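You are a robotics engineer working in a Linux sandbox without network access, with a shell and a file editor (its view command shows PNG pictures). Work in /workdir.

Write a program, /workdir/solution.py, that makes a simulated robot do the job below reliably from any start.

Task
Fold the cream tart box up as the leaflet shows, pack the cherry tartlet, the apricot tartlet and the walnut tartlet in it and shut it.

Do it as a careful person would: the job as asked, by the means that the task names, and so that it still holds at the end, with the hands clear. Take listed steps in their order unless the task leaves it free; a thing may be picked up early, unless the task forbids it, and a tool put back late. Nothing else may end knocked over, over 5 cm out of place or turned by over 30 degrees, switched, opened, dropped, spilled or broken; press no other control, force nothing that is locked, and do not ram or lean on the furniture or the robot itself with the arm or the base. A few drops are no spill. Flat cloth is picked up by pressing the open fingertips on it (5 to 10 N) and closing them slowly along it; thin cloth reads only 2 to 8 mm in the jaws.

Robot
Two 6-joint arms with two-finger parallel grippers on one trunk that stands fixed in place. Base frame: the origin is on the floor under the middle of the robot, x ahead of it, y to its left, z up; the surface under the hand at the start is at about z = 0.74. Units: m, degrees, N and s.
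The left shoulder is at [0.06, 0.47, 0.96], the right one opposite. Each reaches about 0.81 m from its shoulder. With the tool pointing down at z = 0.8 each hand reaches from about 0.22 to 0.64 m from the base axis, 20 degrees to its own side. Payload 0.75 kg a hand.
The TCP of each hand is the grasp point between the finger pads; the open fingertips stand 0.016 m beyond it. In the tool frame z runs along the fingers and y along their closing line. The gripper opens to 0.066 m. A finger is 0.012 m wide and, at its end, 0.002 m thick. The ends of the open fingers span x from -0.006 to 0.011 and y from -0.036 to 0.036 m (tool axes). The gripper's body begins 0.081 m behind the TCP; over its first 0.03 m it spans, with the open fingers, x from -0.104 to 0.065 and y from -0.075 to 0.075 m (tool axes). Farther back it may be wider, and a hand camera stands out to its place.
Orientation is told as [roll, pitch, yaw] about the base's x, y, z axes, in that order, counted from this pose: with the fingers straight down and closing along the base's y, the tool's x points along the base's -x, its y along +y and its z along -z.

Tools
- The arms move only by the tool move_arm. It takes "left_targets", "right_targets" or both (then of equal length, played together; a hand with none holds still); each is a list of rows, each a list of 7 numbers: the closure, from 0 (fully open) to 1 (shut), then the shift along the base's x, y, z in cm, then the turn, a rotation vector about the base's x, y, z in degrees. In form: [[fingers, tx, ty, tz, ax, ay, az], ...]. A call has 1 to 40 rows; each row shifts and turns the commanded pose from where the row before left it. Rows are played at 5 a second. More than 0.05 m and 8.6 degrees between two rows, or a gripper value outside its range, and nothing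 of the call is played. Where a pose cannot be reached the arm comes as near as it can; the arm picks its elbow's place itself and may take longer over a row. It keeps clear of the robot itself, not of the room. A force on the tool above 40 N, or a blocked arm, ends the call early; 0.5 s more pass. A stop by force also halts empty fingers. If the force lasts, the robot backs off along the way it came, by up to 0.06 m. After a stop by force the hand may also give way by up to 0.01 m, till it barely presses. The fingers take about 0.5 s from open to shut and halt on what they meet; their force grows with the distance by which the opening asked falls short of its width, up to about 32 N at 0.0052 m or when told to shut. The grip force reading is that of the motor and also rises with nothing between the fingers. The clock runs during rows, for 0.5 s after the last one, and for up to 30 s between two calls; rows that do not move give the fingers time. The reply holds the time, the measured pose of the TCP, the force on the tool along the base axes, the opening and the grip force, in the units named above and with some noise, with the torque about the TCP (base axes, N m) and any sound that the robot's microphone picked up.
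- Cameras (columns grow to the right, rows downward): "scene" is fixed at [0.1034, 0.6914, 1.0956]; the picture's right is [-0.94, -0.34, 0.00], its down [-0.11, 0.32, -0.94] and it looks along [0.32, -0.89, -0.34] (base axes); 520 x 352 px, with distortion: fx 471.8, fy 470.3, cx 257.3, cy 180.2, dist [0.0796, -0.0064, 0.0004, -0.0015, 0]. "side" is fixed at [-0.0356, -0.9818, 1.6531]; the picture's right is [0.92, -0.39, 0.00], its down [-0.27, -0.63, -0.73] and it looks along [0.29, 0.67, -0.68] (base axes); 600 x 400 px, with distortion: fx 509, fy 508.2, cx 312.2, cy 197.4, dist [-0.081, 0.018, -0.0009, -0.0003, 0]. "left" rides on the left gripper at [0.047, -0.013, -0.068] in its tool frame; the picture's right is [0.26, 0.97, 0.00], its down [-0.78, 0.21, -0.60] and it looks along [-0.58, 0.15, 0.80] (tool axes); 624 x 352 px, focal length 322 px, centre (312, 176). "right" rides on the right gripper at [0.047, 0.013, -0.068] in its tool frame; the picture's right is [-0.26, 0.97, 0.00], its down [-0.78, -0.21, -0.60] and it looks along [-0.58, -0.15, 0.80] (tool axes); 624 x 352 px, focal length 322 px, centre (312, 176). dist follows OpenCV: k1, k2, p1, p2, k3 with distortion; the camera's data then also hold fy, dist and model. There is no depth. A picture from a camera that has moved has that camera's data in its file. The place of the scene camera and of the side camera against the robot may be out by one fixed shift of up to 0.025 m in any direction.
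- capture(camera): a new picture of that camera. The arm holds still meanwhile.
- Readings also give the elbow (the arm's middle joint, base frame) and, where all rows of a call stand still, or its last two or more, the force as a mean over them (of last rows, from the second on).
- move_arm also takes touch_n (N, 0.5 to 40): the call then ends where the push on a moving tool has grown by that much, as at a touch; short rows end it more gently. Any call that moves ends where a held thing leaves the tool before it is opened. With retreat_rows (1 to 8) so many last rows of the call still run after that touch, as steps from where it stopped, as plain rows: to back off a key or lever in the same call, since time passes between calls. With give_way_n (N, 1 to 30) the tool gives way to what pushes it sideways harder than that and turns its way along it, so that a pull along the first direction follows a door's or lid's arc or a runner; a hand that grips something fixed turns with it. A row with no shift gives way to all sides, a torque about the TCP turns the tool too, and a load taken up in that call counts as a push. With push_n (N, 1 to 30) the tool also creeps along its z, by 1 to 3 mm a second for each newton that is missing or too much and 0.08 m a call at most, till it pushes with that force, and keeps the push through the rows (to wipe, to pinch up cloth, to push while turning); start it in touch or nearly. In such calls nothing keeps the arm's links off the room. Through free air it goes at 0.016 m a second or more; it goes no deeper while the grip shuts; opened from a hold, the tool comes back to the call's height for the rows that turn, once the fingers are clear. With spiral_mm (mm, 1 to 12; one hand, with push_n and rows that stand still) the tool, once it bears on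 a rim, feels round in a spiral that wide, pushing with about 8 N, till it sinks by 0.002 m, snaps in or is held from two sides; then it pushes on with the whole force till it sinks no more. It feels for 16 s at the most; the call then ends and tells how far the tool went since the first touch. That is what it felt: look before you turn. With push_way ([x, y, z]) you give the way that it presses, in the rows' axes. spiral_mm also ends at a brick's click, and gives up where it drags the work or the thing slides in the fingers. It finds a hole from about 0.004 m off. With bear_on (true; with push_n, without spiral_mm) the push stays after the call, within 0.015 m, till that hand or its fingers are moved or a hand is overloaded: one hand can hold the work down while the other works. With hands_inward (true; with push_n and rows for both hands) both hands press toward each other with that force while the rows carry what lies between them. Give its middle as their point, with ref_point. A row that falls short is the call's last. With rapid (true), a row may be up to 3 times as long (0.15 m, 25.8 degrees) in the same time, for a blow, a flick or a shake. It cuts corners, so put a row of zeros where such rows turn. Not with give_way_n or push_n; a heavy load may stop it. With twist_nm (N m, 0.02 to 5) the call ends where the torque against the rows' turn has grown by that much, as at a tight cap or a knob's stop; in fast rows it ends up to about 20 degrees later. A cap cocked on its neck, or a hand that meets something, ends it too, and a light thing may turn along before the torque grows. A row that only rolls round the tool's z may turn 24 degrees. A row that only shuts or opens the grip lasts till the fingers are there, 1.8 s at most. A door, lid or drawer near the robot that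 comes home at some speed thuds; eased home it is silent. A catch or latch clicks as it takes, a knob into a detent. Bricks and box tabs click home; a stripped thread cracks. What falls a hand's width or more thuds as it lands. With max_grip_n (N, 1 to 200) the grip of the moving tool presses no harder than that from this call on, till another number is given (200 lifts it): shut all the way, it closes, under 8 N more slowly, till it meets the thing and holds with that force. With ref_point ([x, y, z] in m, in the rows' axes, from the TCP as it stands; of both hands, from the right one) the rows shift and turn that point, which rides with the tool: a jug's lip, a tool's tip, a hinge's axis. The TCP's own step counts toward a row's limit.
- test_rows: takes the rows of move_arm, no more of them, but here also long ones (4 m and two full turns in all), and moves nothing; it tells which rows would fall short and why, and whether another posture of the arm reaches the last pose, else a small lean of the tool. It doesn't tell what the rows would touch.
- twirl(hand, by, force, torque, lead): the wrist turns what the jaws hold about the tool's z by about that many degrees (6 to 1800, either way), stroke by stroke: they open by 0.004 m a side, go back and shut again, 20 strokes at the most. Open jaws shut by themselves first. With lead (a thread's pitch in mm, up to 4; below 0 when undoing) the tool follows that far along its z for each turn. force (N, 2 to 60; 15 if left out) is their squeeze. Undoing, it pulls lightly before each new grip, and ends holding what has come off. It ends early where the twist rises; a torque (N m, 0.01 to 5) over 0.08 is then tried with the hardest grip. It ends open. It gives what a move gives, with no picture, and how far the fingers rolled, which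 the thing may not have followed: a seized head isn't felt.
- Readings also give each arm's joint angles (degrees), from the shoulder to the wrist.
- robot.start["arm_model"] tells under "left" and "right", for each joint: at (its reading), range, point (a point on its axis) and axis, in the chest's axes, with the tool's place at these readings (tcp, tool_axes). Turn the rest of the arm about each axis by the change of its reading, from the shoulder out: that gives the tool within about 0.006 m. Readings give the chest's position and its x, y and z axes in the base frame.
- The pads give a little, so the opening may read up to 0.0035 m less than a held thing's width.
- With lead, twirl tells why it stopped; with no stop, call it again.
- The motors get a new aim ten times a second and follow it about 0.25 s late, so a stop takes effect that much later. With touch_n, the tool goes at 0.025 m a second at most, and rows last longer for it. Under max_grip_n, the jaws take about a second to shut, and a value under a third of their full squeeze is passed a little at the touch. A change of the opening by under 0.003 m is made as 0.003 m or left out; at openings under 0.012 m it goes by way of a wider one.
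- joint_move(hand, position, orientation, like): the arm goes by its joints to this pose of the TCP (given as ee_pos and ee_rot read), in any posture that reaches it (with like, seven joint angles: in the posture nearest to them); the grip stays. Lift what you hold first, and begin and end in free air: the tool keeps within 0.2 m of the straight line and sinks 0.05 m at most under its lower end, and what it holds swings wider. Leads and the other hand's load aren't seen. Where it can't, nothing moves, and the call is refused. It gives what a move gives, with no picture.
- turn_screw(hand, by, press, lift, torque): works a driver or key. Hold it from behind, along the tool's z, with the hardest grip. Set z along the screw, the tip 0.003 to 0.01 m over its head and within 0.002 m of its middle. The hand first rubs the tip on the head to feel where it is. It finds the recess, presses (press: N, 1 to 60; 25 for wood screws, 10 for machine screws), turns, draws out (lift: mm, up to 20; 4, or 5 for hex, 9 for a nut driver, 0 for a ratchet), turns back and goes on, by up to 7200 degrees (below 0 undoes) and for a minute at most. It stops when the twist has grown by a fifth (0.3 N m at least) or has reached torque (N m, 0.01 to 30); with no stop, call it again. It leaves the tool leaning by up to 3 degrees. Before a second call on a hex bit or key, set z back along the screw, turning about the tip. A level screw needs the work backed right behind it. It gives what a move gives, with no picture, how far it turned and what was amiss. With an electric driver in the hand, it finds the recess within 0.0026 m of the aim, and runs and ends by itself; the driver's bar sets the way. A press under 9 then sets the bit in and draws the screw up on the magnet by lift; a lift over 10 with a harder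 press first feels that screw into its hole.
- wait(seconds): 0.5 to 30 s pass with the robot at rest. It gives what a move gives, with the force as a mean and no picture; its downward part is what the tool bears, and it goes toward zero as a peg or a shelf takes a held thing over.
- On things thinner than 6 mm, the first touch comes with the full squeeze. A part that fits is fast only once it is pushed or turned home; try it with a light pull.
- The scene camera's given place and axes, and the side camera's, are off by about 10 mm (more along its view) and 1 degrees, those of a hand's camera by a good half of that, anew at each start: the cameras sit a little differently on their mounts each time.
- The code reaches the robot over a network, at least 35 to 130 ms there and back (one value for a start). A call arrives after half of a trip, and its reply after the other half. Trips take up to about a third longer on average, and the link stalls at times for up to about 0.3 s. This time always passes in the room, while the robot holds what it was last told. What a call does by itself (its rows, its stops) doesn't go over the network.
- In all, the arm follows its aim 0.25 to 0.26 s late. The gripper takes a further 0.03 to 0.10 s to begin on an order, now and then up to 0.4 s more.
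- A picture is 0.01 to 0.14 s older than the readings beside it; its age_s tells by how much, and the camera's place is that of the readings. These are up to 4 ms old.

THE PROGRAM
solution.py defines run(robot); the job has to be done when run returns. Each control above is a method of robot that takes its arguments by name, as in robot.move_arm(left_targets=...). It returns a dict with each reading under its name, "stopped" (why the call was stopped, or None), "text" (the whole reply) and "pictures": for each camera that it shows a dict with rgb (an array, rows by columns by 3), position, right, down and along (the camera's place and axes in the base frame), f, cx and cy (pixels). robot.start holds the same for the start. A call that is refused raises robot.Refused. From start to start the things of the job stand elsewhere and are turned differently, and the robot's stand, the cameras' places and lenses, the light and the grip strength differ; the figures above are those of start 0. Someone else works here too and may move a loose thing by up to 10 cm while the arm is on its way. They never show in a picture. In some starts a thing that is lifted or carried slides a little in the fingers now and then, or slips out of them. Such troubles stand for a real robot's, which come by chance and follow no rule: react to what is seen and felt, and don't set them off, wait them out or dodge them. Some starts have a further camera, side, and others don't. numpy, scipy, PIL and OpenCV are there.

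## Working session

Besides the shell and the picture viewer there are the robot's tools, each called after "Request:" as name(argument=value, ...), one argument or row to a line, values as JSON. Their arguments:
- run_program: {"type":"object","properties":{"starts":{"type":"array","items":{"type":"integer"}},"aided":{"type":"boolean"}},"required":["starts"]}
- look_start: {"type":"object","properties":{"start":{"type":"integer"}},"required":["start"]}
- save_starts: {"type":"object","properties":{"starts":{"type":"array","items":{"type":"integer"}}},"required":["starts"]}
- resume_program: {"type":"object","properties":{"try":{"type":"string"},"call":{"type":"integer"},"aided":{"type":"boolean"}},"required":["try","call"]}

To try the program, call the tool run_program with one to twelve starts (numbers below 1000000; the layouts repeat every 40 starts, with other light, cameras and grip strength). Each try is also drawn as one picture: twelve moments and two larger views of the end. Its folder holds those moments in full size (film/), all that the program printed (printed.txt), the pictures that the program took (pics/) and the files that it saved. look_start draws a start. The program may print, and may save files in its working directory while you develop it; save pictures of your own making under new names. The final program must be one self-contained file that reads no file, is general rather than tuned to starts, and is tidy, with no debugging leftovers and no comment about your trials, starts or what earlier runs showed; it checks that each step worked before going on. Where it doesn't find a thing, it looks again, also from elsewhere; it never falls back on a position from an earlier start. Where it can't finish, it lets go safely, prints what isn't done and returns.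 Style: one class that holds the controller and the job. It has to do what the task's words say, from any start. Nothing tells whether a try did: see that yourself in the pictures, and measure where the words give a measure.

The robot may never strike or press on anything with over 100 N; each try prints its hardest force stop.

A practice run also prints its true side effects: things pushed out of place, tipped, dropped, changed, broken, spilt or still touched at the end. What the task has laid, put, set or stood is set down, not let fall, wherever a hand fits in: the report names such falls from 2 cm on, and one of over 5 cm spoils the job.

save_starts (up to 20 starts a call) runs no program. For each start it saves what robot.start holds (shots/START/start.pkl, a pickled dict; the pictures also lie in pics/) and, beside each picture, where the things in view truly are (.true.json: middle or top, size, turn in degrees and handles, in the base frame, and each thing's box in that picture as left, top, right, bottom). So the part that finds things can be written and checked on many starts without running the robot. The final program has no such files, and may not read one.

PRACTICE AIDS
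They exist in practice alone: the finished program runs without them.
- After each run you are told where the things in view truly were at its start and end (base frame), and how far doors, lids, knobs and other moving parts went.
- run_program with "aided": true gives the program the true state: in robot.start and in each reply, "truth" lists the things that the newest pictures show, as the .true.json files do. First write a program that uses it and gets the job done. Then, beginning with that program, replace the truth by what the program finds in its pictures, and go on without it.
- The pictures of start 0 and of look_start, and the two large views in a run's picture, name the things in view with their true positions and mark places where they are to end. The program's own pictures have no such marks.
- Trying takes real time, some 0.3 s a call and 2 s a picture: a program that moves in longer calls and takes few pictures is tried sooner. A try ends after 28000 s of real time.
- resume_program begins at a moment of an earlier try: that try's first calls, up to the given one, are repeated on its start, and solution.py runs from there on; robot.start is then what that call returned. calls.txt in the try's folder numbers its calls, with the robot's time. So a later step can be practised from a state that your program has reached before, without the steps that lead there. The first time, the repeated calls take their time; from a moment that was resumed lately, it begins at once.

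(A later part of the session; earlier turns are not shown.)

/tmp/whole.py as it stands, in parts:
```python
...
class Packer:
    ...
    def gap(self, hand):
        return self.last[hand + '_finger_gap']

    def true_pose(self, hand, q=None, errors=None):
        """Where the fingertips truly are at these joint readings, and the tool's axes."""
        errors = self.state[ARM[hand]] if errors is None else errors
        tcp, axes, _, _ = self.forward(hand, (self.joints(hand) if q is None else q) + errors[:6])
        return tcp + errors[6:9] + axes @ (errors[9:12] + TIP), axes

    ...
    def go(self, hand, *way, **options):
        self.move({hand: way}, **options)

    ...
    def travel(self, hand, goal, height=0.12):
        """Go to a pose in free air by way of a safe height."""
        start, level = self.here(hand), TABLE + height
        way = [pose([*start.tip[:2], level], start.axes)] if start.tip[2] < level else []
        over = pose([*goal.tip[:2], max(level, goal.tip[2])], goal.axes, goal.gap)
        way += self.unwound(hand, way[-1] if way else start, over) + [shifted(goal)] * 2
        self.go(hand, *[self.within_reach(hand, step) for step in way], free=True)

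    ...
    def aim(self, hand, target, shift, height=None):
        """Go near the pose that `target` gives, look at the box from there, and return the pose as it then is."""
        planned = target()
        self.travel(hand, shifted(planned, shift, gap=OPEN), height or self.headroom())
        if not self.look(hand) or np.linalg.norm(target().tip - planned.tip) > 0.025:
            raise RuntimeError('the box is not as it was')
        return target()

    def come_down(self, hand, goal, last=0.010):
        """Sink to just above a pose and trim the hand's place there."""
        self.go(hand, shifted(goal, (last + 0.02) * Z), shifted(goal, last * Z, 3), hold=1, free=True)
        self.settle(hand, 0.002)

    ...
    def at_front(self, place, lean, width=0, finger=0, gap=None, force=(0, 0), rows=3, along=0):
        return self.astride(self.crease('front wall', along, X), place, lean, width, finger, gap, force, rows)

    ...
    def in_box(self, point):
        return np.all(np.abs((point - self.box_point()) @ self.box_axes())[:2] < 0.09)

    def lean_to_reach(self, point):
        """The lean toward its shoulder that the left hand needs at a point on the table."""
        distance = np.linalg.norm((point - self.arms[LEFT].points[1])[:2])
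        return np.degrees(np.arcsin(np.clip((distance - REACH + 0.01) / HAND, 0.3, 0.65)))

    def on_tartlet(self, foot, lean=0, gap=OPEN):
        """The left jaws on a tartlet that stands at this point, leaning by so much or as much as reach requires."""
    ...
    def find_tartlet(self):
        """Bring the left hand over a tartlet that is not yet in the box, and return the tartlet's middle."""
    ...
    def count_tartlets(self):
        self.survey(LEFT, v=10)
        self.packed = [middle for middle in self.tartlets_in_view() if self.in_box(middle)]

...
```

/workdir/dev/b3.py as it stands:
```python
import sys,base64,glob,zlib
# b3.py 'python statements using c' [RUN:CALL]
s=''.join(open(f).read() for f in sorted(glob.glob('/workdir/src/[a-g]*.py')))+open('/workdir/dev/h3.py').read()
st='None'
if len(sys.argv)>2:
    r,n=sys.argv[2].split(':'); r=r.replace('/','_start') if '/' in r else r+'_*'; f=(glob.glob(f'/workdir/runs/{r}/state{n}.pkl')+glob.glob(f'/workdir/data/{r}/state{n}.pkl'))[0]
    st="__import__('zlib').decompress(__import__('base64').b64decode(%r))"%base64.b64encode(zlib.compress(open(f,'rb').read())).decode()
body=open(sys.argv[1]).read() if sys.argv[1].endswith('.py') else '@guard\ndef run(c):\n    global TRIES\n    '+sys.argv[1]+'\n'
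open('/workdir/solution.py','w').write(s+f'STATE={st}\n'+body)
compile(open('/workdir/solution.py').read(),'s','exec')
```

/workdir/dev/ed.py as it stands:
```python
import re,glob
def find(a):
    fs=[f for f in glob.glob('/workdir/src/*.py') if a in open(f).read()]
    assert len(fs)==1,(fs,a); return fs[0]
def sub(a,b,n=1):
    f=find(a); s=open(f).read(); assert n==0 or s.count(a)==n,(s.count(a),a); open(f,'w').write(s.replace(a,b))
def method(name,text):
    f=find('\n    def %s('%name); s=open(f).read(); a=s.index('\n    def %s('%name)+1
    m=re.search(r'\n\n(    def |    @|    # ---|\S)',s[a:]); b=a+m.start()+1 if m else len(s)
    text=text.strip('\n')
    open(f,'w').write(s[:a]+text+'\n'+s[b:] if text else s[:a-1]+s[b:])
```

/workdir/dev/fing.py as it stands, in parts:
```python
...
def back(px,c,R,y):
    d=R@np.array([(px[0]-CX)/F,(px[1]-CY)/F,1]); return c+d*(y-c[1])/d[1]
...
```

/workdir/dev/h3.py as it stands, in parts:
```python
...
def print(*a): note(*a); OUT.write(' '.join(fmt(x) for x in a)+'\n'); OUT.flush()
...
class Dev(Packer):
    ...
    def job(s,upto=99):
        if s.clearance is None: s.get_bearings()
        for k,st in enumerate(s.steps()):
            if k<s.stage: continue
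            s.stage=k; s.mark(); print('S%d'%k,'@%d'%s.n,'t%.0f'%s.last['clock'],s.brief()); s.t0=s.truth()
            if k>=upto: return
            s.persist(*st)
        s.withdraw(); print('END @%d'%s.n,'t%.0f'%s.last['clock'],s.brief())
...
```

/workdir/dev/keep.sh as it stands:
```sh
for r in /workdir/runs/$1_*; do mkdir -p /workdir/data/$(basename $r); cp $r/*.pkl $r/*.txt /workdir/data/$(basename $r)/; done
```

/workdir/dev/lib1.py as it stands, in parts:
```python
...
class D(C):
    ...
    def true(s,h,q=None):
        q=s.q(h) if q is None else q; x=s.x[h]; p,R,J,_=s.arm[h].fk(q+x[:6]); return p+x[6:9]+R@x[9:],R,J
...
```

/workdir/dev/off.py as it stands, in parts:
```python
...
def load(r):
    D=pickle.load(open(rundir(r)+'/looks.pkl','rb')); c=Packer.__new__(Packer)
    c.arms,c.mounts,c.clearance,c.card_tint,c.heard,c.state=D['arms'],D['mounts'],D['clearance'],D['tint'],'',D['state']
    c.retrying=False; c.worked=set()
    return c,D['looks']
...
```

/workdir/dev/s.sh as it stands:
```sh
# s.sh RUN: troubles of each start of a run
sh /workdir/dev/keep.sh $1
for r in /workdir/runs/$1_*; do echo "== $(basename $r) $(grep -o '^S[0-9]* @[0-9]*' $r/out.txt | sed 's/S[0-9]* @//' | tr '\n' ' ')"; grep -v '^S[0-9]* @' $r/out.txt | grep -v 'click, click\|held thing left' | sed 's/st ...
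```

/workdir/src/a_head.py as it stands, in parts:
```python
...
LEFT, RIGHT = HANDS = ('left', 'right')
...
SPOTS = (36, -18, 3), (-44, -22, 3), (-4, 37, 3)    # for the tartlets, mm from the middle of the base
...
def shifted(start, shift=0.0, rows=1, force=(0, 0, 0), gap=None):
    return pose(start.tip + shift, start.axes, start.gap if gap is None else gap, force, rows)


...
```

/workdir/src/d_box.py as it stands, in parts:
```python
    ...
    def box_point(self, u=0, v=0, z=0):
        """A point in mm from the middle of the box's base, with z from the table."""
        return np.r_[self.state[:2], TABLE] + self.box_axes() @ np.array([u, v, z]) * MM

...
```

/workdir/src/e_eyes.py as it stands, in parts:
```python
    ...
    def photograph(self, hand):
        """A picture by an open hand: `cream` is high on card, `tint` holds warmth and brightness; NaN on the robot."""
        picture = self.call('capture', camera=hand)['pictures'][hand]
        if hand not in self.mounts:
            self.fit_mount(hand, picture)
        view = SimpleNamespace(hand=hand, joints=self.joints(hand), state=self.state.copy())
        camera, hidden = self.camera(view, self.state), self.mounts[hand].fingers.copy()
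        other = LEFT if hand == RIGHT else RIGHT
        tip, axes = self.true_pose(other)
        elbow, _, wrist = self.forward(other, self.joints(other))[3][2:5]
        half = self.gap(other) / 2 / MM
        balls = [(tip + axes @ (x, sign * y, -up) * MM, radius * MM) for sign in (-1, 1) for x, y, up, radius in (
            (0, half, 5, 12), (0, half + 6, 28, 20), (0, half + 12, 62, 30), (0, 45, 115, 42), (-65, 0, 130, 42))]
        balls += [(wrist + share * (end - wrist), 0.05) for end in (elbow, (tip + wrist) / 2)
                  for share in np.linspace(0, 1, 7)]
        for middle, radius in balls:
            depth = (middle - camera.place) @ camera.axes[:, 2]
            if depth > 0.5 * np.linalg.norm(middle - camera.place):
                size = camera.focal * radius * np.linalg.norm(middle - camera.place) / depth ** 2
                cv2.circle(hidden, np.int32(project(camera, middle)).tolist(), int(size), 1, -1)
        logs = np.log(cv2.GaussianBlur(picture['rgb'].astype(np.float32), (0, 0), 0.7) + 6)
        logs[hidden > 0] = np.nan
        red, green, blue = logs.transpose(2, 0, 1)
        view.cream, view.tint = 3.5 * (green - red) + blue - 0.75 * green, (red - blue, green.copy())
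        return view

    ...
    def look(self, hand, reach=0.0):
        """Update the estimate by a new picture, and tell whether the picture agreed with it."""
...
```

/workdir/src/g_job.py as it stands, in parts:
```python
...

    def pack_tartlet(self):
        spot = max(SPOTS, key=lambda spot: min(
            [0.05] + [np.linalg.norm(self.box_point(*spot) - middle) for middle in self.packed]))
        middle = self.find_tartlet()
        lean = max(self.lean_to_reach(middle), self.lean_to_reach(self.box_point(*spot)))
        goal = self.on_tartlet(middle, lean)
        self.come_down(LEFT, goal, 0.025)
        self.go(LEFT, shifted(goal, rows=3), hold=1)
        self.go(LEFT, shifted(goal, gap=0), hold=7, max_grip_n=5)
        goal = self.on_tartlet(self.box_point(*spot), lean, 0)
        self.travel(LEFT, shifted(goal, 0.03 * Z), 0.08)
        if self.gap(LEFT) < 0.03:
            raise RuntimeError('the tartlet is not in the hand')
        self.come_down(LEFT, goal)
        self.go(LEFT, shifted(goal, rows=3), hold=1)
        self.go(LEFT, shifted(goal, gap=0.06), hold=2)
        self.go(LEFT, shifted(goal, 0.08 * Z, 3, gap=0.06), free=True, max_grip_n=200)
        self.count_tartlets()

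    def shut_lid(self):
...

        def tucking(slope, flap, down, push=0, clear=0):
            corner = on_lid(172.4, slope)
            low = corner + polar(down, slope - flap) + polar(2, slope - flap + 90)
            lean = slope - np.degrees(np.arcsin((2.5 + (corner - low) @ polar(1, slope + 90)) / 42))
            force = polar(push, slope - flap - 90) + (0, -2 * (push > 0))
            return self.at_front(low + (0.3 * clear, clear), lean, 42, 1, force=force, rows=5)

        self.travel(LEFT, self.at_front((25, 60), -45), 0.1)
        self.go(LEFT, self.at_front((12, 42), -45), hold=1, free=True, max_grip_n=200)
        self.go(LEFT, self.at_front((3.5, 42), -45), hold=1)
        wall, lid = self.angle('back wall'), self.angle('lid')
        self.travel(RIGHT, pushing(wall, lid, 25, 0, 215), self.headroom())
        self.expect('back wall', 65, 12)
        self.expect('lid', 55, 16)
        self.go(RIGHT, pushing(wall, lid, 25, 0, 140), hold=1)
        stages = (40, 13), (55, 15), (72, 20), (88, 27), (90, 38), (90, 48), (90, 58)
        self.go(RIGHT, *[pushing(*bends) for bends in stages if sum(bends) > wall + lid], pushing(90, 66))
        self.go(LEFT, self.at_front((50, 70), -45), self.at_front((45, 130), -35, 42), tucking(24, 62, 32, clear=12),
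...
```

```bash
cd /workdir && PYTHONPATH=dev python3 - <<'E'
from ed import *
method('pack_tartlet','''
    def carry_tartlet(self, foot, lean):
        self.travel(LEFT, shifted(self.on_tartlet(foot, lean, 0), 0.072 * Z), 0.08)
        if not self.holds_tartlet():
            raise RuntimeError('the tartlet is not in the hand')

    def holds_tartlet(self):
        return self.arms[LEFT].closure > 0.9 and self.gap(LEFT) > 0.03

    def set_down(self, foot, lean):
        goal = self.on_tartlet(foot, lean, 0)
        self.come_down(LEFT, goal)
        self.go(LEFT, shifted(goal, rows=3), hold=1)
        self.go(LEFT, shifted(goal, gap=0.06), hold=2)
        self.go(LEFT, shifted(goal, 0.08 * Z, 3, gap=0.06), free=True, max_grip_n=200)

    def pack_tartlet(self):
        """Lift a tartlet lightly by its case and set it on a free spot in the box; in trouble, put it back."""
        spot = max(SPOTS, key=lambda spot: min(
            [0.05] + [np.linalg.norm(self.box_point(*spot) - middle) for middle in self.packed]))
        middle = self.find_tartlet()
        lean = max(self.lean_to_reach(middle), self.lean_to_reach(self.box_point(*spot)))
        goal = self.on_tartlet(middle, lean)
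        self.come_down(LEFT, goal, 0.025)
        self.go(LEFT, shifted(goal, rows=3), hold=1)
        self.go(LEFT, shifted(goal, gap=0), hold=7, max_grip_n=5)
        try:
            self.carry_tartlet(self.box_point(*spot), lean)
            if not self.look(LEFT):
                raise RuntimeError('the box is not as it was')
            self.set_down(self.box_point(*spot), lean)
        finally:
            if self.holds_tartlet():
                self.carry_tartlet(middle, lean)
                self.set_down(middle, lean)
        self.count_tartlets()
''')
sub('''        for middle, radius in balls:
''','''        balls += [(self.true_pose(hand)[0], 0.035)] * (self.gap(hand) < 0.055)
        for middle, radius in balls:
''')
sub('"""A picture by an open hand: `cream`','"""A picture by a hand: `cream`')
sub('''        self.travel(LEFT, self.at_front((25, 60), -45), 0.1)
        self.go(LEFT, self.at_front((12, 42), -45), hold=1, free=True, max_grip_n=200)
''','''        self.go(LEFT, self.aim(LEFT, lambda: self.at_front((25, 60), -45), 0.03 * Z, 0.1),
                self.at_front((12, 42), -45), hold=1, free=True, max_grip_n=200)
''')
E
grep -n "tartlet" runs/081_start40/*.txt | head -5; python3 - <<'E'
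import json,glob
f=sorted(glob.glob('/workdir/shots/0/pics/*scene*.true.json'))[0]
for t in json.load(open(f)) if isinstance(json.load(open(f)),list) else json.load(open(f))['things']:
    if 'tart' in t['name'] and 'box' not in t['name']: print(t)
E
cat > dev/f1.py <<'E'
RNG=np.random.default_rng(1)
_persist=Dev.persist
def shove(s):
    a=RNG.uniform(0,6.28); d=RNG.uniform(0.04,0.1)*np.array([np.cos(a),np.sin(a)]); y=RNG.uniform(-0.2,0.2)
    s.state[:2]+=d; s.state[2]+=y; print('SHOVE',s.n,d,y)
_carry=Dev.carry_tartlet
def carry(s,foot,lean):
    if s.stage==12 and not s.retrying and s.in_box(foot):
        old=s.box_point(); shove(s); foot=foot+s.box_point()-old
    _carry(s,foot,lean)
def persist(s,what,done,attempt,*a):
    def first(*a):
        if not s.retrying and s.stage not in (12,13,7): shove(s)
        attempt(*a)
    _persist(s,what,done,first,*a)
Dev.persist=persist; Dev.carry_tartlet=carry
@guard
def run(c):
    global RNG
    RNG=np.random.default_rng(int(1e4*c.last['left_ee_pos'][0]))
    c.job()
E
python3 dev/b3.py dev/f1.py
```

```text
{'name': 'cherry tartlet', 'centre': [0.473, 0.152, 0.754], 'size': [0.05, 0.05, 0.019], 'yaw': 62.0, 'tilt': 0, 'foot_top_z': [0.745, 0.764], 'box': [128, 244, 163, 269]}
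{'name': 'apricot tartlet', 'centre': [0.402, 0.194, 0.754], 'size': [0.05, 0.05, 0.019], 'yaw': 102.0, 'tilt': 0, 'foot_top_z': [0.745, 0.764], 'box': [153, 266, 190, 294]}
{'name': 'walnut tartlet', 'centre': [0.332, 0.237, 0.754], 'size': [0.05, 0.05, 0.019], 'yaw': 142.0, 'tilt': 0, 'foot_top_z': [0.745, 0.764], 'box': [184, 290, 225, 323]}
```

Request:
run_program(
  starts=[25,26,32,34],
  aided=true,
)

```text
start 25: the program ran to its end; ended at 1051 s after 432 calls; force stops 0; side effects: none; picture: runs/083_start25/film.png
truly, at the start (base frame, m): cream tart box middle [0.317, -0.168, 0.741], turned 179.0 degrees; cherry tartlet middle [0.485, 0.111, 0.754], turned 55.0 degrees; cream tart box inside top [0.317, -0.169, 0.743], turned 179.0 degrees; apricot tartlet middle [0.42, 0.161, 0.754], turned 95.0 degrees; walnut tartlet middle [0.355, 0.211, 0.754], turned 135.0 degrees; cream tart box front wall middle [0.319, -0.051, 0.741], turned to -0.0 degrees (shut 90.0, open 0.0); cream tart box wall top middle [0.32, -0.022, 0.741], turned to -0.0 degrees (shut 90.0, open 0.0); cream tart box left side middle [0.44, -0.17, 0.741], turned to 0.0 degrees (shut 90.0, open 0.0); cream tart box inner wall middle [0.321, 0.005, 0.741], turned to 0.0 degrees (shut 90.0, open 0.0); cream tart box left front ear middle [0.442, -0.053, 0.741], turned to -0.0 degrees (shut 90.0, open 0.0); black baking tray middle [0.42, 0.161, 0.746], turned 55.0 degrees; cream tart box right side middle [0.194, -0.165, 0.741], turned to 0.0 degrees (shut 90.0, open 0.0); cream tart box right front ear middle [0.197, -0.048, 0.741], turned to -0.0 degrees (shut 90.0, open 0.0); cream tart box back wall middle [0.315, -0.284, 0.741], turned to -0.0 degrees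 (shut 90.0, open 0.0); cream tart box left back ear middle [0.437, -0.286, 0.741], turned to 0.0 degrees (shut 90.0, open 0.0); cream tart box right back ear middle [0.192, -0.281, 0.741], turned to 0.0 degrees (shut 90.0, open 0.0)
truly, at the end (base frame, m): cream tart box middle [0.338, -0.044, 0.741], turned -175.0 degrees; cherry tartlet middle [0.485, 0.111, 0.754], turned 55.0 degrees; cream tart box inside top [0.338, -0.046, 0.743], turned -175.0 degrees; apricot tartlet middle [0.42, 0.161, 0.754], turned 95.0 degrees; walnut tartlet middle [0.355, 0.211, 0.754], turned 135.0 degrees; cream tart box lid flap middle [0.366, -0.353, 0.845], turned to -6.9 degrees (shut 90.0, open 0.0); cream tart box right lid wing middle [0.246, -0.272, 0.797], turned to 1.0 degrees (shut 90.0, open 0.0); cream tart box lid middle [0.358, -0.259, 0.795], turned to 17.9 degrees (shut 90.0, open 0.0); cream tart box left lid wing middle [0.451, -0.244, 0.813], turned to 86.7 degrees (shut 90.0, open 0.0); cream tart box right back ear middle [0.276, -0.141, 0.767], turned to 86.0 degrees (shut 90.0, open 0.0); cream tart box back wall middle [0.349, -0.16, 0.747], turned to 11.8 degrees (shut 90.0, open 0.0); cream tart box left back ear middle [0.416, -0.128, 0.767], turned to 86.2 degrees (shut 90.0, open 0.0); black baking tray middle [0.42, 0.161, 0.746], turned 55.0 degrees; cream tart box wall top middle [0.33, 0.044, 0.792], turned to 83.0 degrees (shut 90.0, open 0.0); cream tart box front wall middle [0.33, 0.047, 0.767], turned to 89.5 degrees (shut 90.0, open 0.0); cream tart box right side middle [0.24, -0.053, 0.767], turned to 88.8 degrees (shut 90.0, open 0.0)
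truly, parts that move: cream tart box front wall turns from 90 (shut) to 0 (open) degrees: -0 at the start, -1.6 to 90.5 on the way, 89.5 at the end; cream tart box wall top turns from 90 (shut) to 0 (open) degrees: -0 at the start, -0.1 to 97 on the way, 83 at the end; cream tart box left side turns from 90 (shut) to 0 (open) degrees: 0 at the start, 0 to 136.1 on the way, 88.8 at the end; cream tart box inner wall turns from 90 (shut) to 0 (open) degrees: 0 at the start, 0 to 109 on the way, 96.1 at the end; cream tart box left front ear turns from 90 (shut) to 0 (open) degrees: -0 at the start, -2.4 to 146.9 on the way, 89.6 at the end; cream tart box right side turns from 90 (shut) to 0 (open) degrees: 0 at the start, 0 to 135.9 on the way, 88.8 at the end; cream tart box right front ear turns from 90 (shut) to 0 (open) degrees: -0 at the start, -3.1 to 146.5 on the way, 89.6 at the end; cream tart box back wall turns from 90 (shut) to 0 (open) degrees: -0 at the start, -2 to 90.5 on the way, 11.8 at the end

start 26: the program ran to its end; ended at 1230 s after 500 calls; force stops 0; side effects: none; picture: runs/083_start26/film.png
truly, at the start (base frame, m): cream tart box middle [0.327, -0.161, 0.741], turned 177.0 degrees; cherry tartlet middle [0.364, 0.232, 0.754], turned 133.0 degrees; cream tart box inside top [0.327, -0.163, 0.743], turned 177.0 degrees; apricot tartlet middle [0.301, 0.179, 0.754], turned 173.0 degrees; walnut tartlet middle [0.239, 0.126, 0.754], turned -147.0 degrees; cream tart box left side middle [0.449, -0.168, 0.741], turned to 0.0 degrees (shut 90.0, open 0.0); cream tart box front wall middle [0.333, -0.044, 0.741], turned to -0.0 degrees (shut 90.0, open 0.0); cream tart box left front ear middle [0.456, -0.051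, 0.741], turned to -0.0 degrees (shut 90.0, open 0.0); cream tart box back wall middle [0.32, -0.278, 0.741], turned to -0.0 degrees (shut 90.0, open 0.0); cream tart box left back ear middle [0.443, -0.284, 0.741], turned to 0.0 degrees (shut 90.0, open 0.0); cream tart box wall top middle [0.335, -0.016, 0.741], turned to -0.0 degrees (shut 90.0, open 0.0); cream tart box right side middle [0.204, -0.154, 0.741], turned to 0.0 degrees (shut 90.0, open 0.0); cream tart box inner wall middle [0.337, 0.012, 0.741], turned to 0.0 degrees (shut 90.0, open 0.0); black baking tray middle [0.301, 0.179, 0.746], turned 133.0 degrees; tart box leaflet middle [0.646, -0.131, 0.873], turned -83.0 degrees; cream tart box right front ear middle [0.211, -0.037, 0.741], turned to -0.0 degrees (shut 90.0, open 0.0)
truly, at the end (base frame, m): cream tart box middle [0.343, -0.046, 0.741], turned 179.0 degrees; cherry tartlet middle [0.377, -0.062, 0.752], turned 163.0 degrees; cream tart box inside top [0.343, -0.048, 0.743], turned 179.0 degrees; apricot tartlet middle [0.3, -0.065, 0.752], turned -152.0 degrees; walnut tartlet middle [0.339, -0.008, 0.752], turned -52.0 degrees; black baking tray middle [0.3, 0.18, 0.746], turned 132.0 degrees; cream tart box back wall middle [0.341, -0.139, 0.767], turned to 87.7 degrees (shut 90.0, open 0.0); cream tart box right back ear middle [0.272, -0.133, 0.767], turned to 89.8 degrees (shut 90.0, open 0.0); cream tart box left back ear middle [0.411, -0.136, 0.767], turned to 89.8 degrees (shut 90.0, open 0.0); cream tart box wall top middle [0.345, 0.042, 0.792], turned to 82.2 degrees (shut 90.0, open 0.0); cream tart box lid middle [0.343, -0.053, 0.788], turned to 94.5 degrees (shut 90.0, open 0.0); cream tart box front wall middle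 [0.345, 0.046, 0.767], turned to 89.5 degrees (shut 90.0, open 0.0); cream tart box right front ear middle [0.277, 0.044, 0.767], turned to 89.6 degrees (shut 90.0, open 0.0); cream tart box right lid wing middle [0.249, -0.048, 0.769], turned to 87.9 degrees (shut 90.0, open 0.0); cream tart box inner wall middle [0.345, 0.039, 0.768], turned to 96.9 degrees (shut 90.0, open 0.0); cream tart box right side middle [0.246, -0.044, 0.767], turned to 89.6 degrees (shut 90.0, open 0.0)
truly, parts that move: cream tart box left side turns from 90 (shut) to 0 (open) degrees: 0 at the start, 0 to 136.2 on the way, 89.6 at the end; cream tart box front wall turns from 90 (shut) to 0 (open) degrees: -0 at the start, -1.5 to 90.5 on the way, 89.5 at the end; cream tart box left front ear turns from 90 (shut) to 0 (open) degrees: -0 at the start, -2.5 to 146.9 on the way, 89.6 at the end; cream tart box back wall turns from 90 (shut) to 0 (open) degrees: -0 at the start, -2.3 to 90.5 on the way, 87.7 at the end; cream tart box left back ear turns from 90 (shut) to 0 (open) degrees: 0 at the start, -2.6 to 147.2 on the way, 89.8 at the end; cream tart box wall top turns from 90 (shut) to 0 (open) degrees: -0 at the start, -0.2 to 97.3 on the way, 82.2 at the end; cream tart box right side turns from 90 (shut) to 0 (open) degrees: 0 at the start, 0 to 135.5 on the way, 89.6 at the end; cream tart box inner wall turns from 90 (shut) to 0 (open) degrees: 0 at the start, 0 to 109 on the way, 96.9 at the end

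start 32: the program ran to its end; ended at 1231 s after 487 calls; force stops 0; side effects: none; picture: runs/083_start32/film.png
truly, at the start (base frame, m): cream tart box middle [0.417, -0.155, 0.741], turned 169.0 degrees; cherry tartlet middle [0.543, 0.264, 0.754], turned 178.0 degrees; cream tart box inside top [0.416, -0.156, 0.743], turned 169.0 degrees; apricot tartlet middle [0.537, 0.182, 0.754], turned -142.0 degrees; walnut tartlet middle [0.53, 0.101, 0.754], turned -102.0 degrees; cream tart box right side middle [0.296, -0.131, 0.741], turned to 0.0 degrees (shut 90.0, open 0.0); cream tart box right back ear middle [0.274, -0.245, 0.741], turned to 0.0 degrees (shut 90.0, open 0.0); cream tart box right front ear middle [0.319, -0.016, 0.741], turned to -0.0 degrees (shut 90.0, open 0.0); cream tart box back wall middle [0.394, -0.269, 0.741], turned to -0.0 degrees (shut 90.0, open 0.0); cream tart box front wall middle [0.439, -0.04, 0.741], turned to -0.0 degrees (shut 90.0, open 0.0); cream tart box wall top middle [0.444, -0.012, 0.741], turned to -0.0 degrees (shut 90.0, open 0.0); cream tart box inner wall middle [0.45, 0.015, 0.741], turned to 0.0 degrees (shut 90.0, open 0.0); cream tart box left side middle [0.537, -0.178, 0.741], turned to 0.0 degrees (shut 90.0, open 0.0); cream tart box right lid wing middle [0.262, -0.36, 0.741], turned to 0.0 degrees (shut 90.0, open 0.0); cream tart box lid middle [0.373, -0.379, 0.741], turned to 0.0 degrees (shut 90.0, open 0.0); cream tart box left back ear middle [0.515, -0.292, 0.741], turned to 0.0 degrees (shut 90.0, open 0.0)
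truly, at the end (base frame, m): cream tart box middle [0.338, -0.042, 0.741], turned 179.0 degrees; cherry tartlet middle [0.333, -0.003, 0.752], turned 140.0 degrees; cream tart box inside top [0.338, -0.044, 0.743], turned 179.0 degrees; apricot tartlet middle [0.374, -0.06, 0.752], turned -169.0 degrees; walnut tartlet middle [0.297, -0.064, 0.752], turned -128.0 degrees; cream tart box back wall middle [0.337, -0.134, 0.767], turned to 88.8 degrees (shut 90.0, open 0.0); cream tart box right back ear middle [0.268, -0.129, 0.767], turned to 91.2 degrees (shut 90.0, open 0.0); cream tart box left back ear middle [0.407, -0.13, 0.767], turned to 91.2 degrees (shut 90.0, open 0.0); cream tart box wall top middle [0.339, 0.047, 0.792], turned to 84.2 degrees (shut 90.0, open 0.0); cream tart box lid middle [0.338, -0.048, 0.788], turned to 93.4 degrees (shut 90.0, open 0.0); cream tart box front wall middle [0.339, 0.05, 0.767], turned to 89.5 degrees (shut 90.0, open 0.0); cream tart box right front ear middle [0.271, 0.047, 0.767], turned to 89.6 degrees (shut 90.0, open 0.0); cream tart box inner wall middle [0.339, 0.043, 0.768], turned to 94.9 degrees (shut 90.0, open 0.0); cream tart box right lid wing middle [0.245, -0.044, 0.769], turned to 87.9 degrees (shut 90.0, open 0.0); cream tart box lid flap middle [0.339, 0.039, 0.764], turned to 86.6 degrees (shut 90.0, open 0.0); cream tart box right side middle [0.241, -0.041, 0.767], turned to 89.6 degrees (shut 90.0, open 0.0)
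truly, parts that move: cream tart box right side turns from 90 (shut) to 0 (open) degrees: 0 at the start, 0 to 135.4 on the way, 89.6 at the end; cream tart box right back ear turns from 90 (shut) to 0 (open) degrees: 0 at the start, -1.5 to 146.7 on the way, 91.2 at the end; cream tart box right front ear turns from 90 (shut) to 0 (open) degrees: -0 at the start, -1.5 to 147 on the way, 89.6 at the end; cream tart box back wall turns from 90 (shut) to 0 (open) degrees: -0 at the start, -1.7 to 90.5 on the way, 88.8 at the end; cream tart box front wall turns from 90 (shut) to 0 (open) degrees: -0 at the start, -0.4 to 90.5 on the way, 89.5 at the end; cream tart box wall top turns from 90 (shut) to 0 (open) degrees: -0 at the start, -0.1 to 99.1 on the way, 84.2 at the end; cream tart box inner wall turns from 90 (shut) to 0 (open) degrees: 0 at the start, 0 to 109.3 on the way, 94.9 at the end; cream tart box left side turns from 90 (shut) to 0 (open) degrees: 0 at the start, 0 to 135.6 on the way, 89.6 at the end

start 34: the program ran to its end; ended at 1214 s after 485 calls; force stops 0; side effects: none; picture: runs/083_start34/film.png
truly, at the start (base frame, m): cream tart box middle [0.293, -0.166, 0.741], turned 179.0 degrees; cherry tartlet middle [0.439, 0.243, 0.754], turned 132.0 degrees; cream tart box inside top [0.293, -0.168, 0.743], turned 179.0 degrees; apricot tartlet middle [0.375, 0.192, 0.754], turned 172.0 degrees; walnut tartlet middle [0.31, 0.141, 0.754], turned -148.0 degrees; black baking tray middle [0.375, 0.192, 0.746], turned 132.0 degrees; cream tart box inner wall middle [0.297, 0.007, 0.741], turned to 0.0 degrees (shut 90.0, open 0.0); cream tart box wall top middle [0.296, -0.021, 0.741], turned to -0.0 degrees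 (shut 90.0, open 0.0); cream tart box left front ear middle [0.418, -0.051, 0.741], turned to -0.0 degrees (shut 90.0, open 0.0); cream tart box left side middle [0.416, -0.169, 0.741], turned to 0.0 degrees (shut 90.0, open 0.0); cream tart box front wall middle [0.296, -0.049, 0.741], turned to -0.0 degrees (shut 90.0, open 0.0); cream tart box back wall middle [0.291, -0.283, 0.741], turned to -0.0 degrees (shut 90.0, open 0.0); cream tart box right side middle [0.171, -0.164, 0.741], turned to 0.0 degrees (shut 90.0, open 0.0); cream tart box left back ear middle [0.413, -0.285, 0.741], turned to 0.0 degrees (shut 90.0, open 0.0); cream tart box right front ear middle [0.173, -0.046, 0.741], turned to -0.0 degrees (shut 90.0, open 0.0); cream tart box right back ear middle [0.169, -0.28, 0.741], turned to 0.0 degrees (shut 90.0, open 0.0)
truly, at the end (base frame, m): cream tart box middle [0.342, -0.041, 0.741], turned 180.0 degrees; cherry tartlet middle [0.301, -0.059, 0.752], turned 152.0 degrees; cream tart box inside top [0.342, -0.043, 0.743], turned 180.0 degrees; apricot tartlet middle [0.38, -0.057, 0.752], turned -159.0 degrees; walnut tartlet middle [0.336, -0.001, 0.752], turned -117.0 degrees; black baking tray middle [0.375, 0.192, 0.746], turned 132.0 degrees; cream tart box back wall middle [0.342, -0.133, 0.767], turned to 89.0 degrees (shut 90.0, open 0.0); cream tart box left back ear middle [0.412, -0.129, 0.767], turned to 91.5 degrees (shut 90.0, open 0.0); cream tart box wall top middle [0.342, 0.048, 0.792], turned to 84.3 degrees (shut 90.0, open 0.0); cream tart box lid middle [0.342, -0.047, 0.788], turned to 93.2 degrees (shut 90.0, open 0.0); cream tart box front wall middle [0.342, 0.051, 0.767], turned to 89.5 degrees (shut 90.0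, open 0.0); cream tart box inner wall middle [0.342, 0.044, 0.768], turned to 94.8 degrees (shut 90.0, open 0.0); cream tart box right lid wing middle [0.248, -0.044, 0.769], turned to 87.9 degrees (shut 90.0, open 0.0); cream tart box lid flap middle [0.342, 0.04, 0.764], turned to 86.9 degrees (shut 90.0, open 0.0); cream tart box right side middle [0.244, -0.041, 0.767], turned to 89.6 degrees (shut 90.0, open 0.0); cream tart box left front ear middle [0.411, 0.047, 0.767], turned to 89.6 degrees (shut 90.0, open 0.0)
truly, parts that move: cream tart box inner wall turns from 90 (shut) to 0 (open) degrees: 0 at the start, 0 to 109 on the way, 94.8 at the end; cream tart box wall top turns from 90 (shut) to 0 (open) degrees: -0 at the start, -0.1 to 98.1 on the way, 84.3 at the end; cream tart box left front ear turns from 90 (shut) to 0 (open) degrees: -0 at the start, -2.1 to 146.5 on the way, 89.6 at the end; cream tart box left side turns from 90 (shut) to 0 (open) degrees: 0 at the start, 0 to 136 on the way, 89.6 at the end; cream tart box front wall turns from 90 (shut) to 0 (open) degrees: -0 at the start, -3.2 to 90.1 on the way, 89.5 at the end; cream tart box back wall turns from 90 (shut) to 0 (open) degrees: -0 at the start, -1.8 to 90.5 on the way, 89 at the end; cream tart box right side turns from 90 (shut) to 0 (open) degrees: 0 at the start, 0 to 135 on the way, 89.6 at the end; cream tart box left back ear turns from 90 (shut) to 0 (open) degrees: 0 at the start, -2.5 to 147.3 on the way, 91.5 at the end
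```

```bash
cd /workdir && sh dev/s.sh 083 110 | grep -v "not as it was"
```

```text
== 083_start25 17 76 109 140 172 198 218 263 310 342 367 
SHOVE 17 [-0.065 -0.026] 0.16611959083150385
19 LOOK r BAD 2/132 [-68 -20.2 9.3] 
> raise the far side: the ear slipped from the fingertips.
SHOVE 76 [0.036 -0.039] -0.08361211866547397
78 LOOK r BAD 2/60 [32.4 -37.7 -5.1] 
SHOVE 109 [-0.008 -0.046] -0.19979774760844504
111 LOOK r BAD 8/60 [-8.6 -46.2 -10.8] BW-8~2 ns-3~1
SHOVE 140 [0.028 0.055] -0.062331465266069114
143 LOOK r BAD 2/66 [25.3 56.9 -3.7] ns-3~0
SHOVE 172 [-0.009 -0.072] 0.18169030397663655
175 LOOK r BAD 7/64 [-11.4 -68.3 9.9] 
SHOVE 198 [0.074 -0.027] -0.08666050072093277
201 LOOK r BAD 11/65 [71.5 -26.2 -5.1] FW-2~2
SHOVE 218 [-0.079 0.028] 0.15906495213405974
221 LOOK r BAD 2/77 [-80.6 30.5 9] FW+5~2 WT-3~2
SHOVE 310 [0.091 -0.027] -0.0887207590620264
312 LOOK l BAD 8/34 [92.6 -19.8 -4.4] WT-3~2 IW+3~2 ffe-3~3 nfe-3~3
SHOVE 342 [-0.07 -0.009] -0.15917299901971696
344 LOOK r BAD 2/118 [-72.5 -7.2 -9] ffe-3~3 nfe-3~3
SHOVE 367 [0.041 0.06] 0.18246909102060227
369 LOOK r BAD 19/167 [37.1 62 10.1] fs-4~1 ffe-3~2 nfe-3~3
> fold the near wing in: the right hand holds no card.
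  ! 398   ["right hand out of reach, approached as far as the arm can: row 18 (row 18: the arm would meet the 
> fold the near wing in: an arm fell short.
  ! 411   ["right hand out of reach, approached as far as the arm can: row 18 (row 18: the arm would meet the 
> fold the near wing in: an arm fell short.
  ! 425   ["right hand out of reach, approached as far as the arm can: row 18 (row 18: the arm would meet the 
> fold the near wing in: an arm fell short.
  ! 427   ["right hand out of reach, approached as far as the arm can: row 7 (row 7: the arm would meet the ro
GAVE UP 432 could not fold the near wing in [338 -44 5] err[-4 1 0] BW=12(+4) LID=18(-5) ffe=90(-4)
== 083_start26 17 58 90 122 155 181 209 256 264 294 318 345 372 407 425 466 
SHOVE 17 [-0.013 0.057] 0.01626219032520715
19 LOOK r BAD 28/115 [-4.4 66.8 2.1] 
SHOVE 58 [0.023 -0.037] 0.18703735026886065
60 LOOK r BAD 3/72 [26.6 -33.4 10.8] 
SHOVE 90 [0.084 -0.032] 0.1375946088554278
92 LOOK r BAD 9/66 [87.2 -30.3 8.4] 
SHOVE 122 [-0.003 0.074] -0.01091311923105151
125 LOOK r BAD 4/67 [-5.2 75.6 0.4] 
SHOVE 155 [-0.029 0.038] 0.11649168200830046
158 LOOK r BAD 3/70 [-27.6 42.3 7.7] 
SHOVE 181 [-0.071 0.041] 0.06951097418780183
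184 LOOK r BAD 11/66 [-70.1 41.1 4.1] fs+2~1
SHOVE 209 [0.059 0.063] 0.15611134586640507
212 LOOK r BAD 11/60 [59.6 66.7 9.6] FW-2~3
SHOVE 264 [-0.041 0.032] -0.027641741384188373
266 LOOK l BAD 0/26 [-41.9 33.7 -1.1] ffe-3~3 nfe-3~3
SHOVE 294 [-0.041 0.014] 0.18427532033321403
296 LOOK r BAD 3/117 [-41.6 17.5 11.6] LID-18~1 ffe-3~3 nfe-3~3
SHOVE 318 [0.028 -0.044] -0.050102781592002404
320 LOOK r BAD 19/163 [26.8 -41.3 -1.8] ffe-3~3 ns-3~0 nfe-3~2
SHOVE 345 [-0.008 0.077] -0.10142380455255054
347 LOOK r BAD 10/96 [-9 80.4 -5] ffe-3~3 ns-3~0 nfe-3~2
SHOVE 379 [-0.041 -0.036] -0.08755013755214325
381 LOOK l BAD 6/37 [-41.3 -36.6 -4.4] ffe-3~3 ns-3~0 nfe-3~1
SHOVE 425 [0.001 0.076] -0.03874564503445521
427 LOOK l BAD 10/40 [-0.5 78.2 -1.4] ffe-3~3 ns-3~0 nfe-4~1
429 LOOK l BAD 12/43 [-2 76.4 -1.8] ffe-3~3 ns-3~0 nfe-4~1
431 LOOK l BAD 28/83 [0.5 78.9 -1.3] ffe-3~3 ns-3~0 nfe-4~1
433 LOOK l BAD 6/28 [-1.3 79.2 -1.5] ffe-3~3 ns-3~0 nfe-4~1
438 LOOK l BAD 3/22 [-0.5 78.3 -1.4] ffe-3~3 ns-3~0 nfe-4~1
SHOVE 466 [0.052 0.022] -0.19509638780887256
468 LOOK l BAD 4/64 [50.6 25.6 -10.4] ffe-3~3 nfe-4~1
END @500 t1230  LID=95
== 083_start32 17 55 102 134 166 192 212 252 259 288 312 336 362 400 417 453 
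SHOVE 17 [0.024 -0.038] 0.16251708986615082
19 LOOK r BAD 8/121 [26.4 -32.9 9.6] 
SHOVE 55 [-0.04 0.012] 0.17172124323076116
57 LOOK r BAD 5/76 [-36.9 14.6 10.2] 
> raise the near side: the ear slipped from the fingertips.
SHOVE 102 [0.074 -0.059] -0.1618711969141564
104 LOOK r BAD 1/65 [75.3 -56.4 -9] 
SHOVE 134 [0 0.068] 0.12583687573235852
137 LOOK r BAD 7/70 [2.5 69.7 7.6] 
SHOVE 166 [0.082 -0.007] -0.030735687887659735
169 LOOK r BAD 0/71 [86 -4.3 -1.4] 
SHOVE 192 [0.033 0.036] 0.14501411525334867
195 LOOK r BAD 3/69 [36.5 36.6 8.3] FW-2~2
SHOVE 212 [0.022 0.042] 0.12427289855895296
215 LOOK r BAD 1/77 [25.7 41.2 7.3] 
SHOVE 259 [0.046 -0.025] -0.03357443029611079
261 LOOK l BAD 1/25 [49.6 -24.1 -1.8] WT-4~2 IW+3~2 ffe-3~3 nfe-3~3
SHOVE 288 [0.064 0.032] -0.12062448623212624
290 LOOK r BAD 8/132 [66.2 33.6 -6.7] WT-3~2 IW+3~2 LID-18~1 ffe-3~3 nfe-3~3
SHOVE 312 [0.061 -0.027] -0.04598200368846489
314 LOOK r BAD 3/188 [64.7 -25.2 -3] WT-3~2 IW+3~2 ffe-3~3 nfe-3~3
SHOVE 336 [-0.045 0.062] 0.10179034379937119
338 LOOK r BAD 4/124 [-41.6 64.4 6.1] WT-3~2 IW+3~2 ffe-3~3 nfe-3~3
SHOVE 371 [0.064 -0.018] 0.16057561191734687
373 LOOK l BAD 12/38 [61.7 -18.4 3.7] WT-3~2 IW+3~2 ffe-3~3 nfe-3~3 nw-3~1
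SHOVE 417 [0.008 -0.057] -0.017019109628276713
426 LOOK l BAD 16/42 [9.4 -53.6 -1.1] WT-3~2 IW+3~2 ffe-3~3 nfe-3~3
SHOVE 453 [-0.056 -0.008] 0.02651809229257923
455 LOOK l BAD 8/66 [-52.3 -1.9 2] WT-3~2 IW+3~2 ffe-3~3 nfe-3~3
END @487 t1231  LID=93
== 083_start34 18 56 88 120 152 178 198 245 252 281 306 332 359 396 413 451 
9 LOOK r BAD 33/50 [-3.2 0.1 -0.2] 
SHOVE 18 [-0.076 -0.031] -0.06054570426227501
20 LOOK r BAD 0/124 [-77.8 -27.4 -3.6] 
SHOVE 56 [-0.089 0.025] 0.153399609126247
58 LOOK r BAD 0/68 [-91.6 27.3 9.2] 
SHOVE 88 [-0.011 -0.049] 0.13949977261358176
90 LOOK r BAD 3/65 [-14.5 -47.2 8.1] 
SHOVE 120 [-0.023 0.045] 0.006900277631355756
123 LOOK r BAD 1/71 [-25.2 47.7 0.9] 
SHOVE 152 [-0.061 -0.05] -0.16151816955782128
155 LOOK r BAD 1/68 [-62.6 -46.5 -9.6] 
SHOVE 178 [-0.094 -0.019] -0.010645393530439362
181 LOOK r BAD 1/66 [-95.1 -15.9 -0.7] FW-2~2
SHOVE 198 [-0.061 0.024] -0.19590328393756973
201 LOOK r BAD 12/81 [-62.7 26.1 -11.2] 
SHOVE 252 [-0.071 0.028] -0.14064132897119308
254 LOOK l BAD 5/24 [-75.4 16.6 -7.2] WT-5~2 IW+5~2 ffe-3~3 nfe-3~3
SHOVE 281 [-0.077 0.011] 0.08987504359101406
283 LOOK r BAD 9/77 [-79.4 12 5.4] WT-3~2 IW+3~2 ffe-3~3 nfe-3~3
SHOVE 306 [-0.018 0.042] 0.10310975366683256
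308 LOOK r BAD 34/164 [-20.8 45.2 5.9] WT-3~2 IW+3~2 LID-2~1 ffe-3~3 nfe-3~3
SHOVE 332 [0.031 0.083] 0.01512662089479977
334 LOOK r BAD 7/117 [28.9 84.8 0.8] WT-3~2 IW+3~2 ffe-3~3 nfe-3~3
SHOVE 366 [0.019 0.096] -0.04983121840641602
368 LOOK l BAD 4/23 [14.7 94.9 -2.8] WT-3~2 IW+3~2 ffe-3~3 nfe-3~3
SHOVE 413 [-0.066 0.059] -0.167415739090379
415 LOOK l BAD 1/34 [-69.8 59.5 -9.6] WT-3~2 IW+3~2 ffe-3~3 nfe-3~3
417 LOOK l BAD 3/20 [-68.3 59.9 -9.4] WT-3~2 IW+3~2 ffe-3~3 nfe-3~3
422 LOOK l BAD 1/23 [-69.5 59.7 -9.6] WT-3~2 IW+3~2 ffe-3~3 nfe-3~3
SHOVE 451 [0.004 -0.07] -0.19127142955135243
453 LOOK l BAD 3/63 [1.8 -68.6 -10.9] WT-3~2 IW+3~2 ffe-3~3 nfe-3~3
END @485 t1214  LID=93
```

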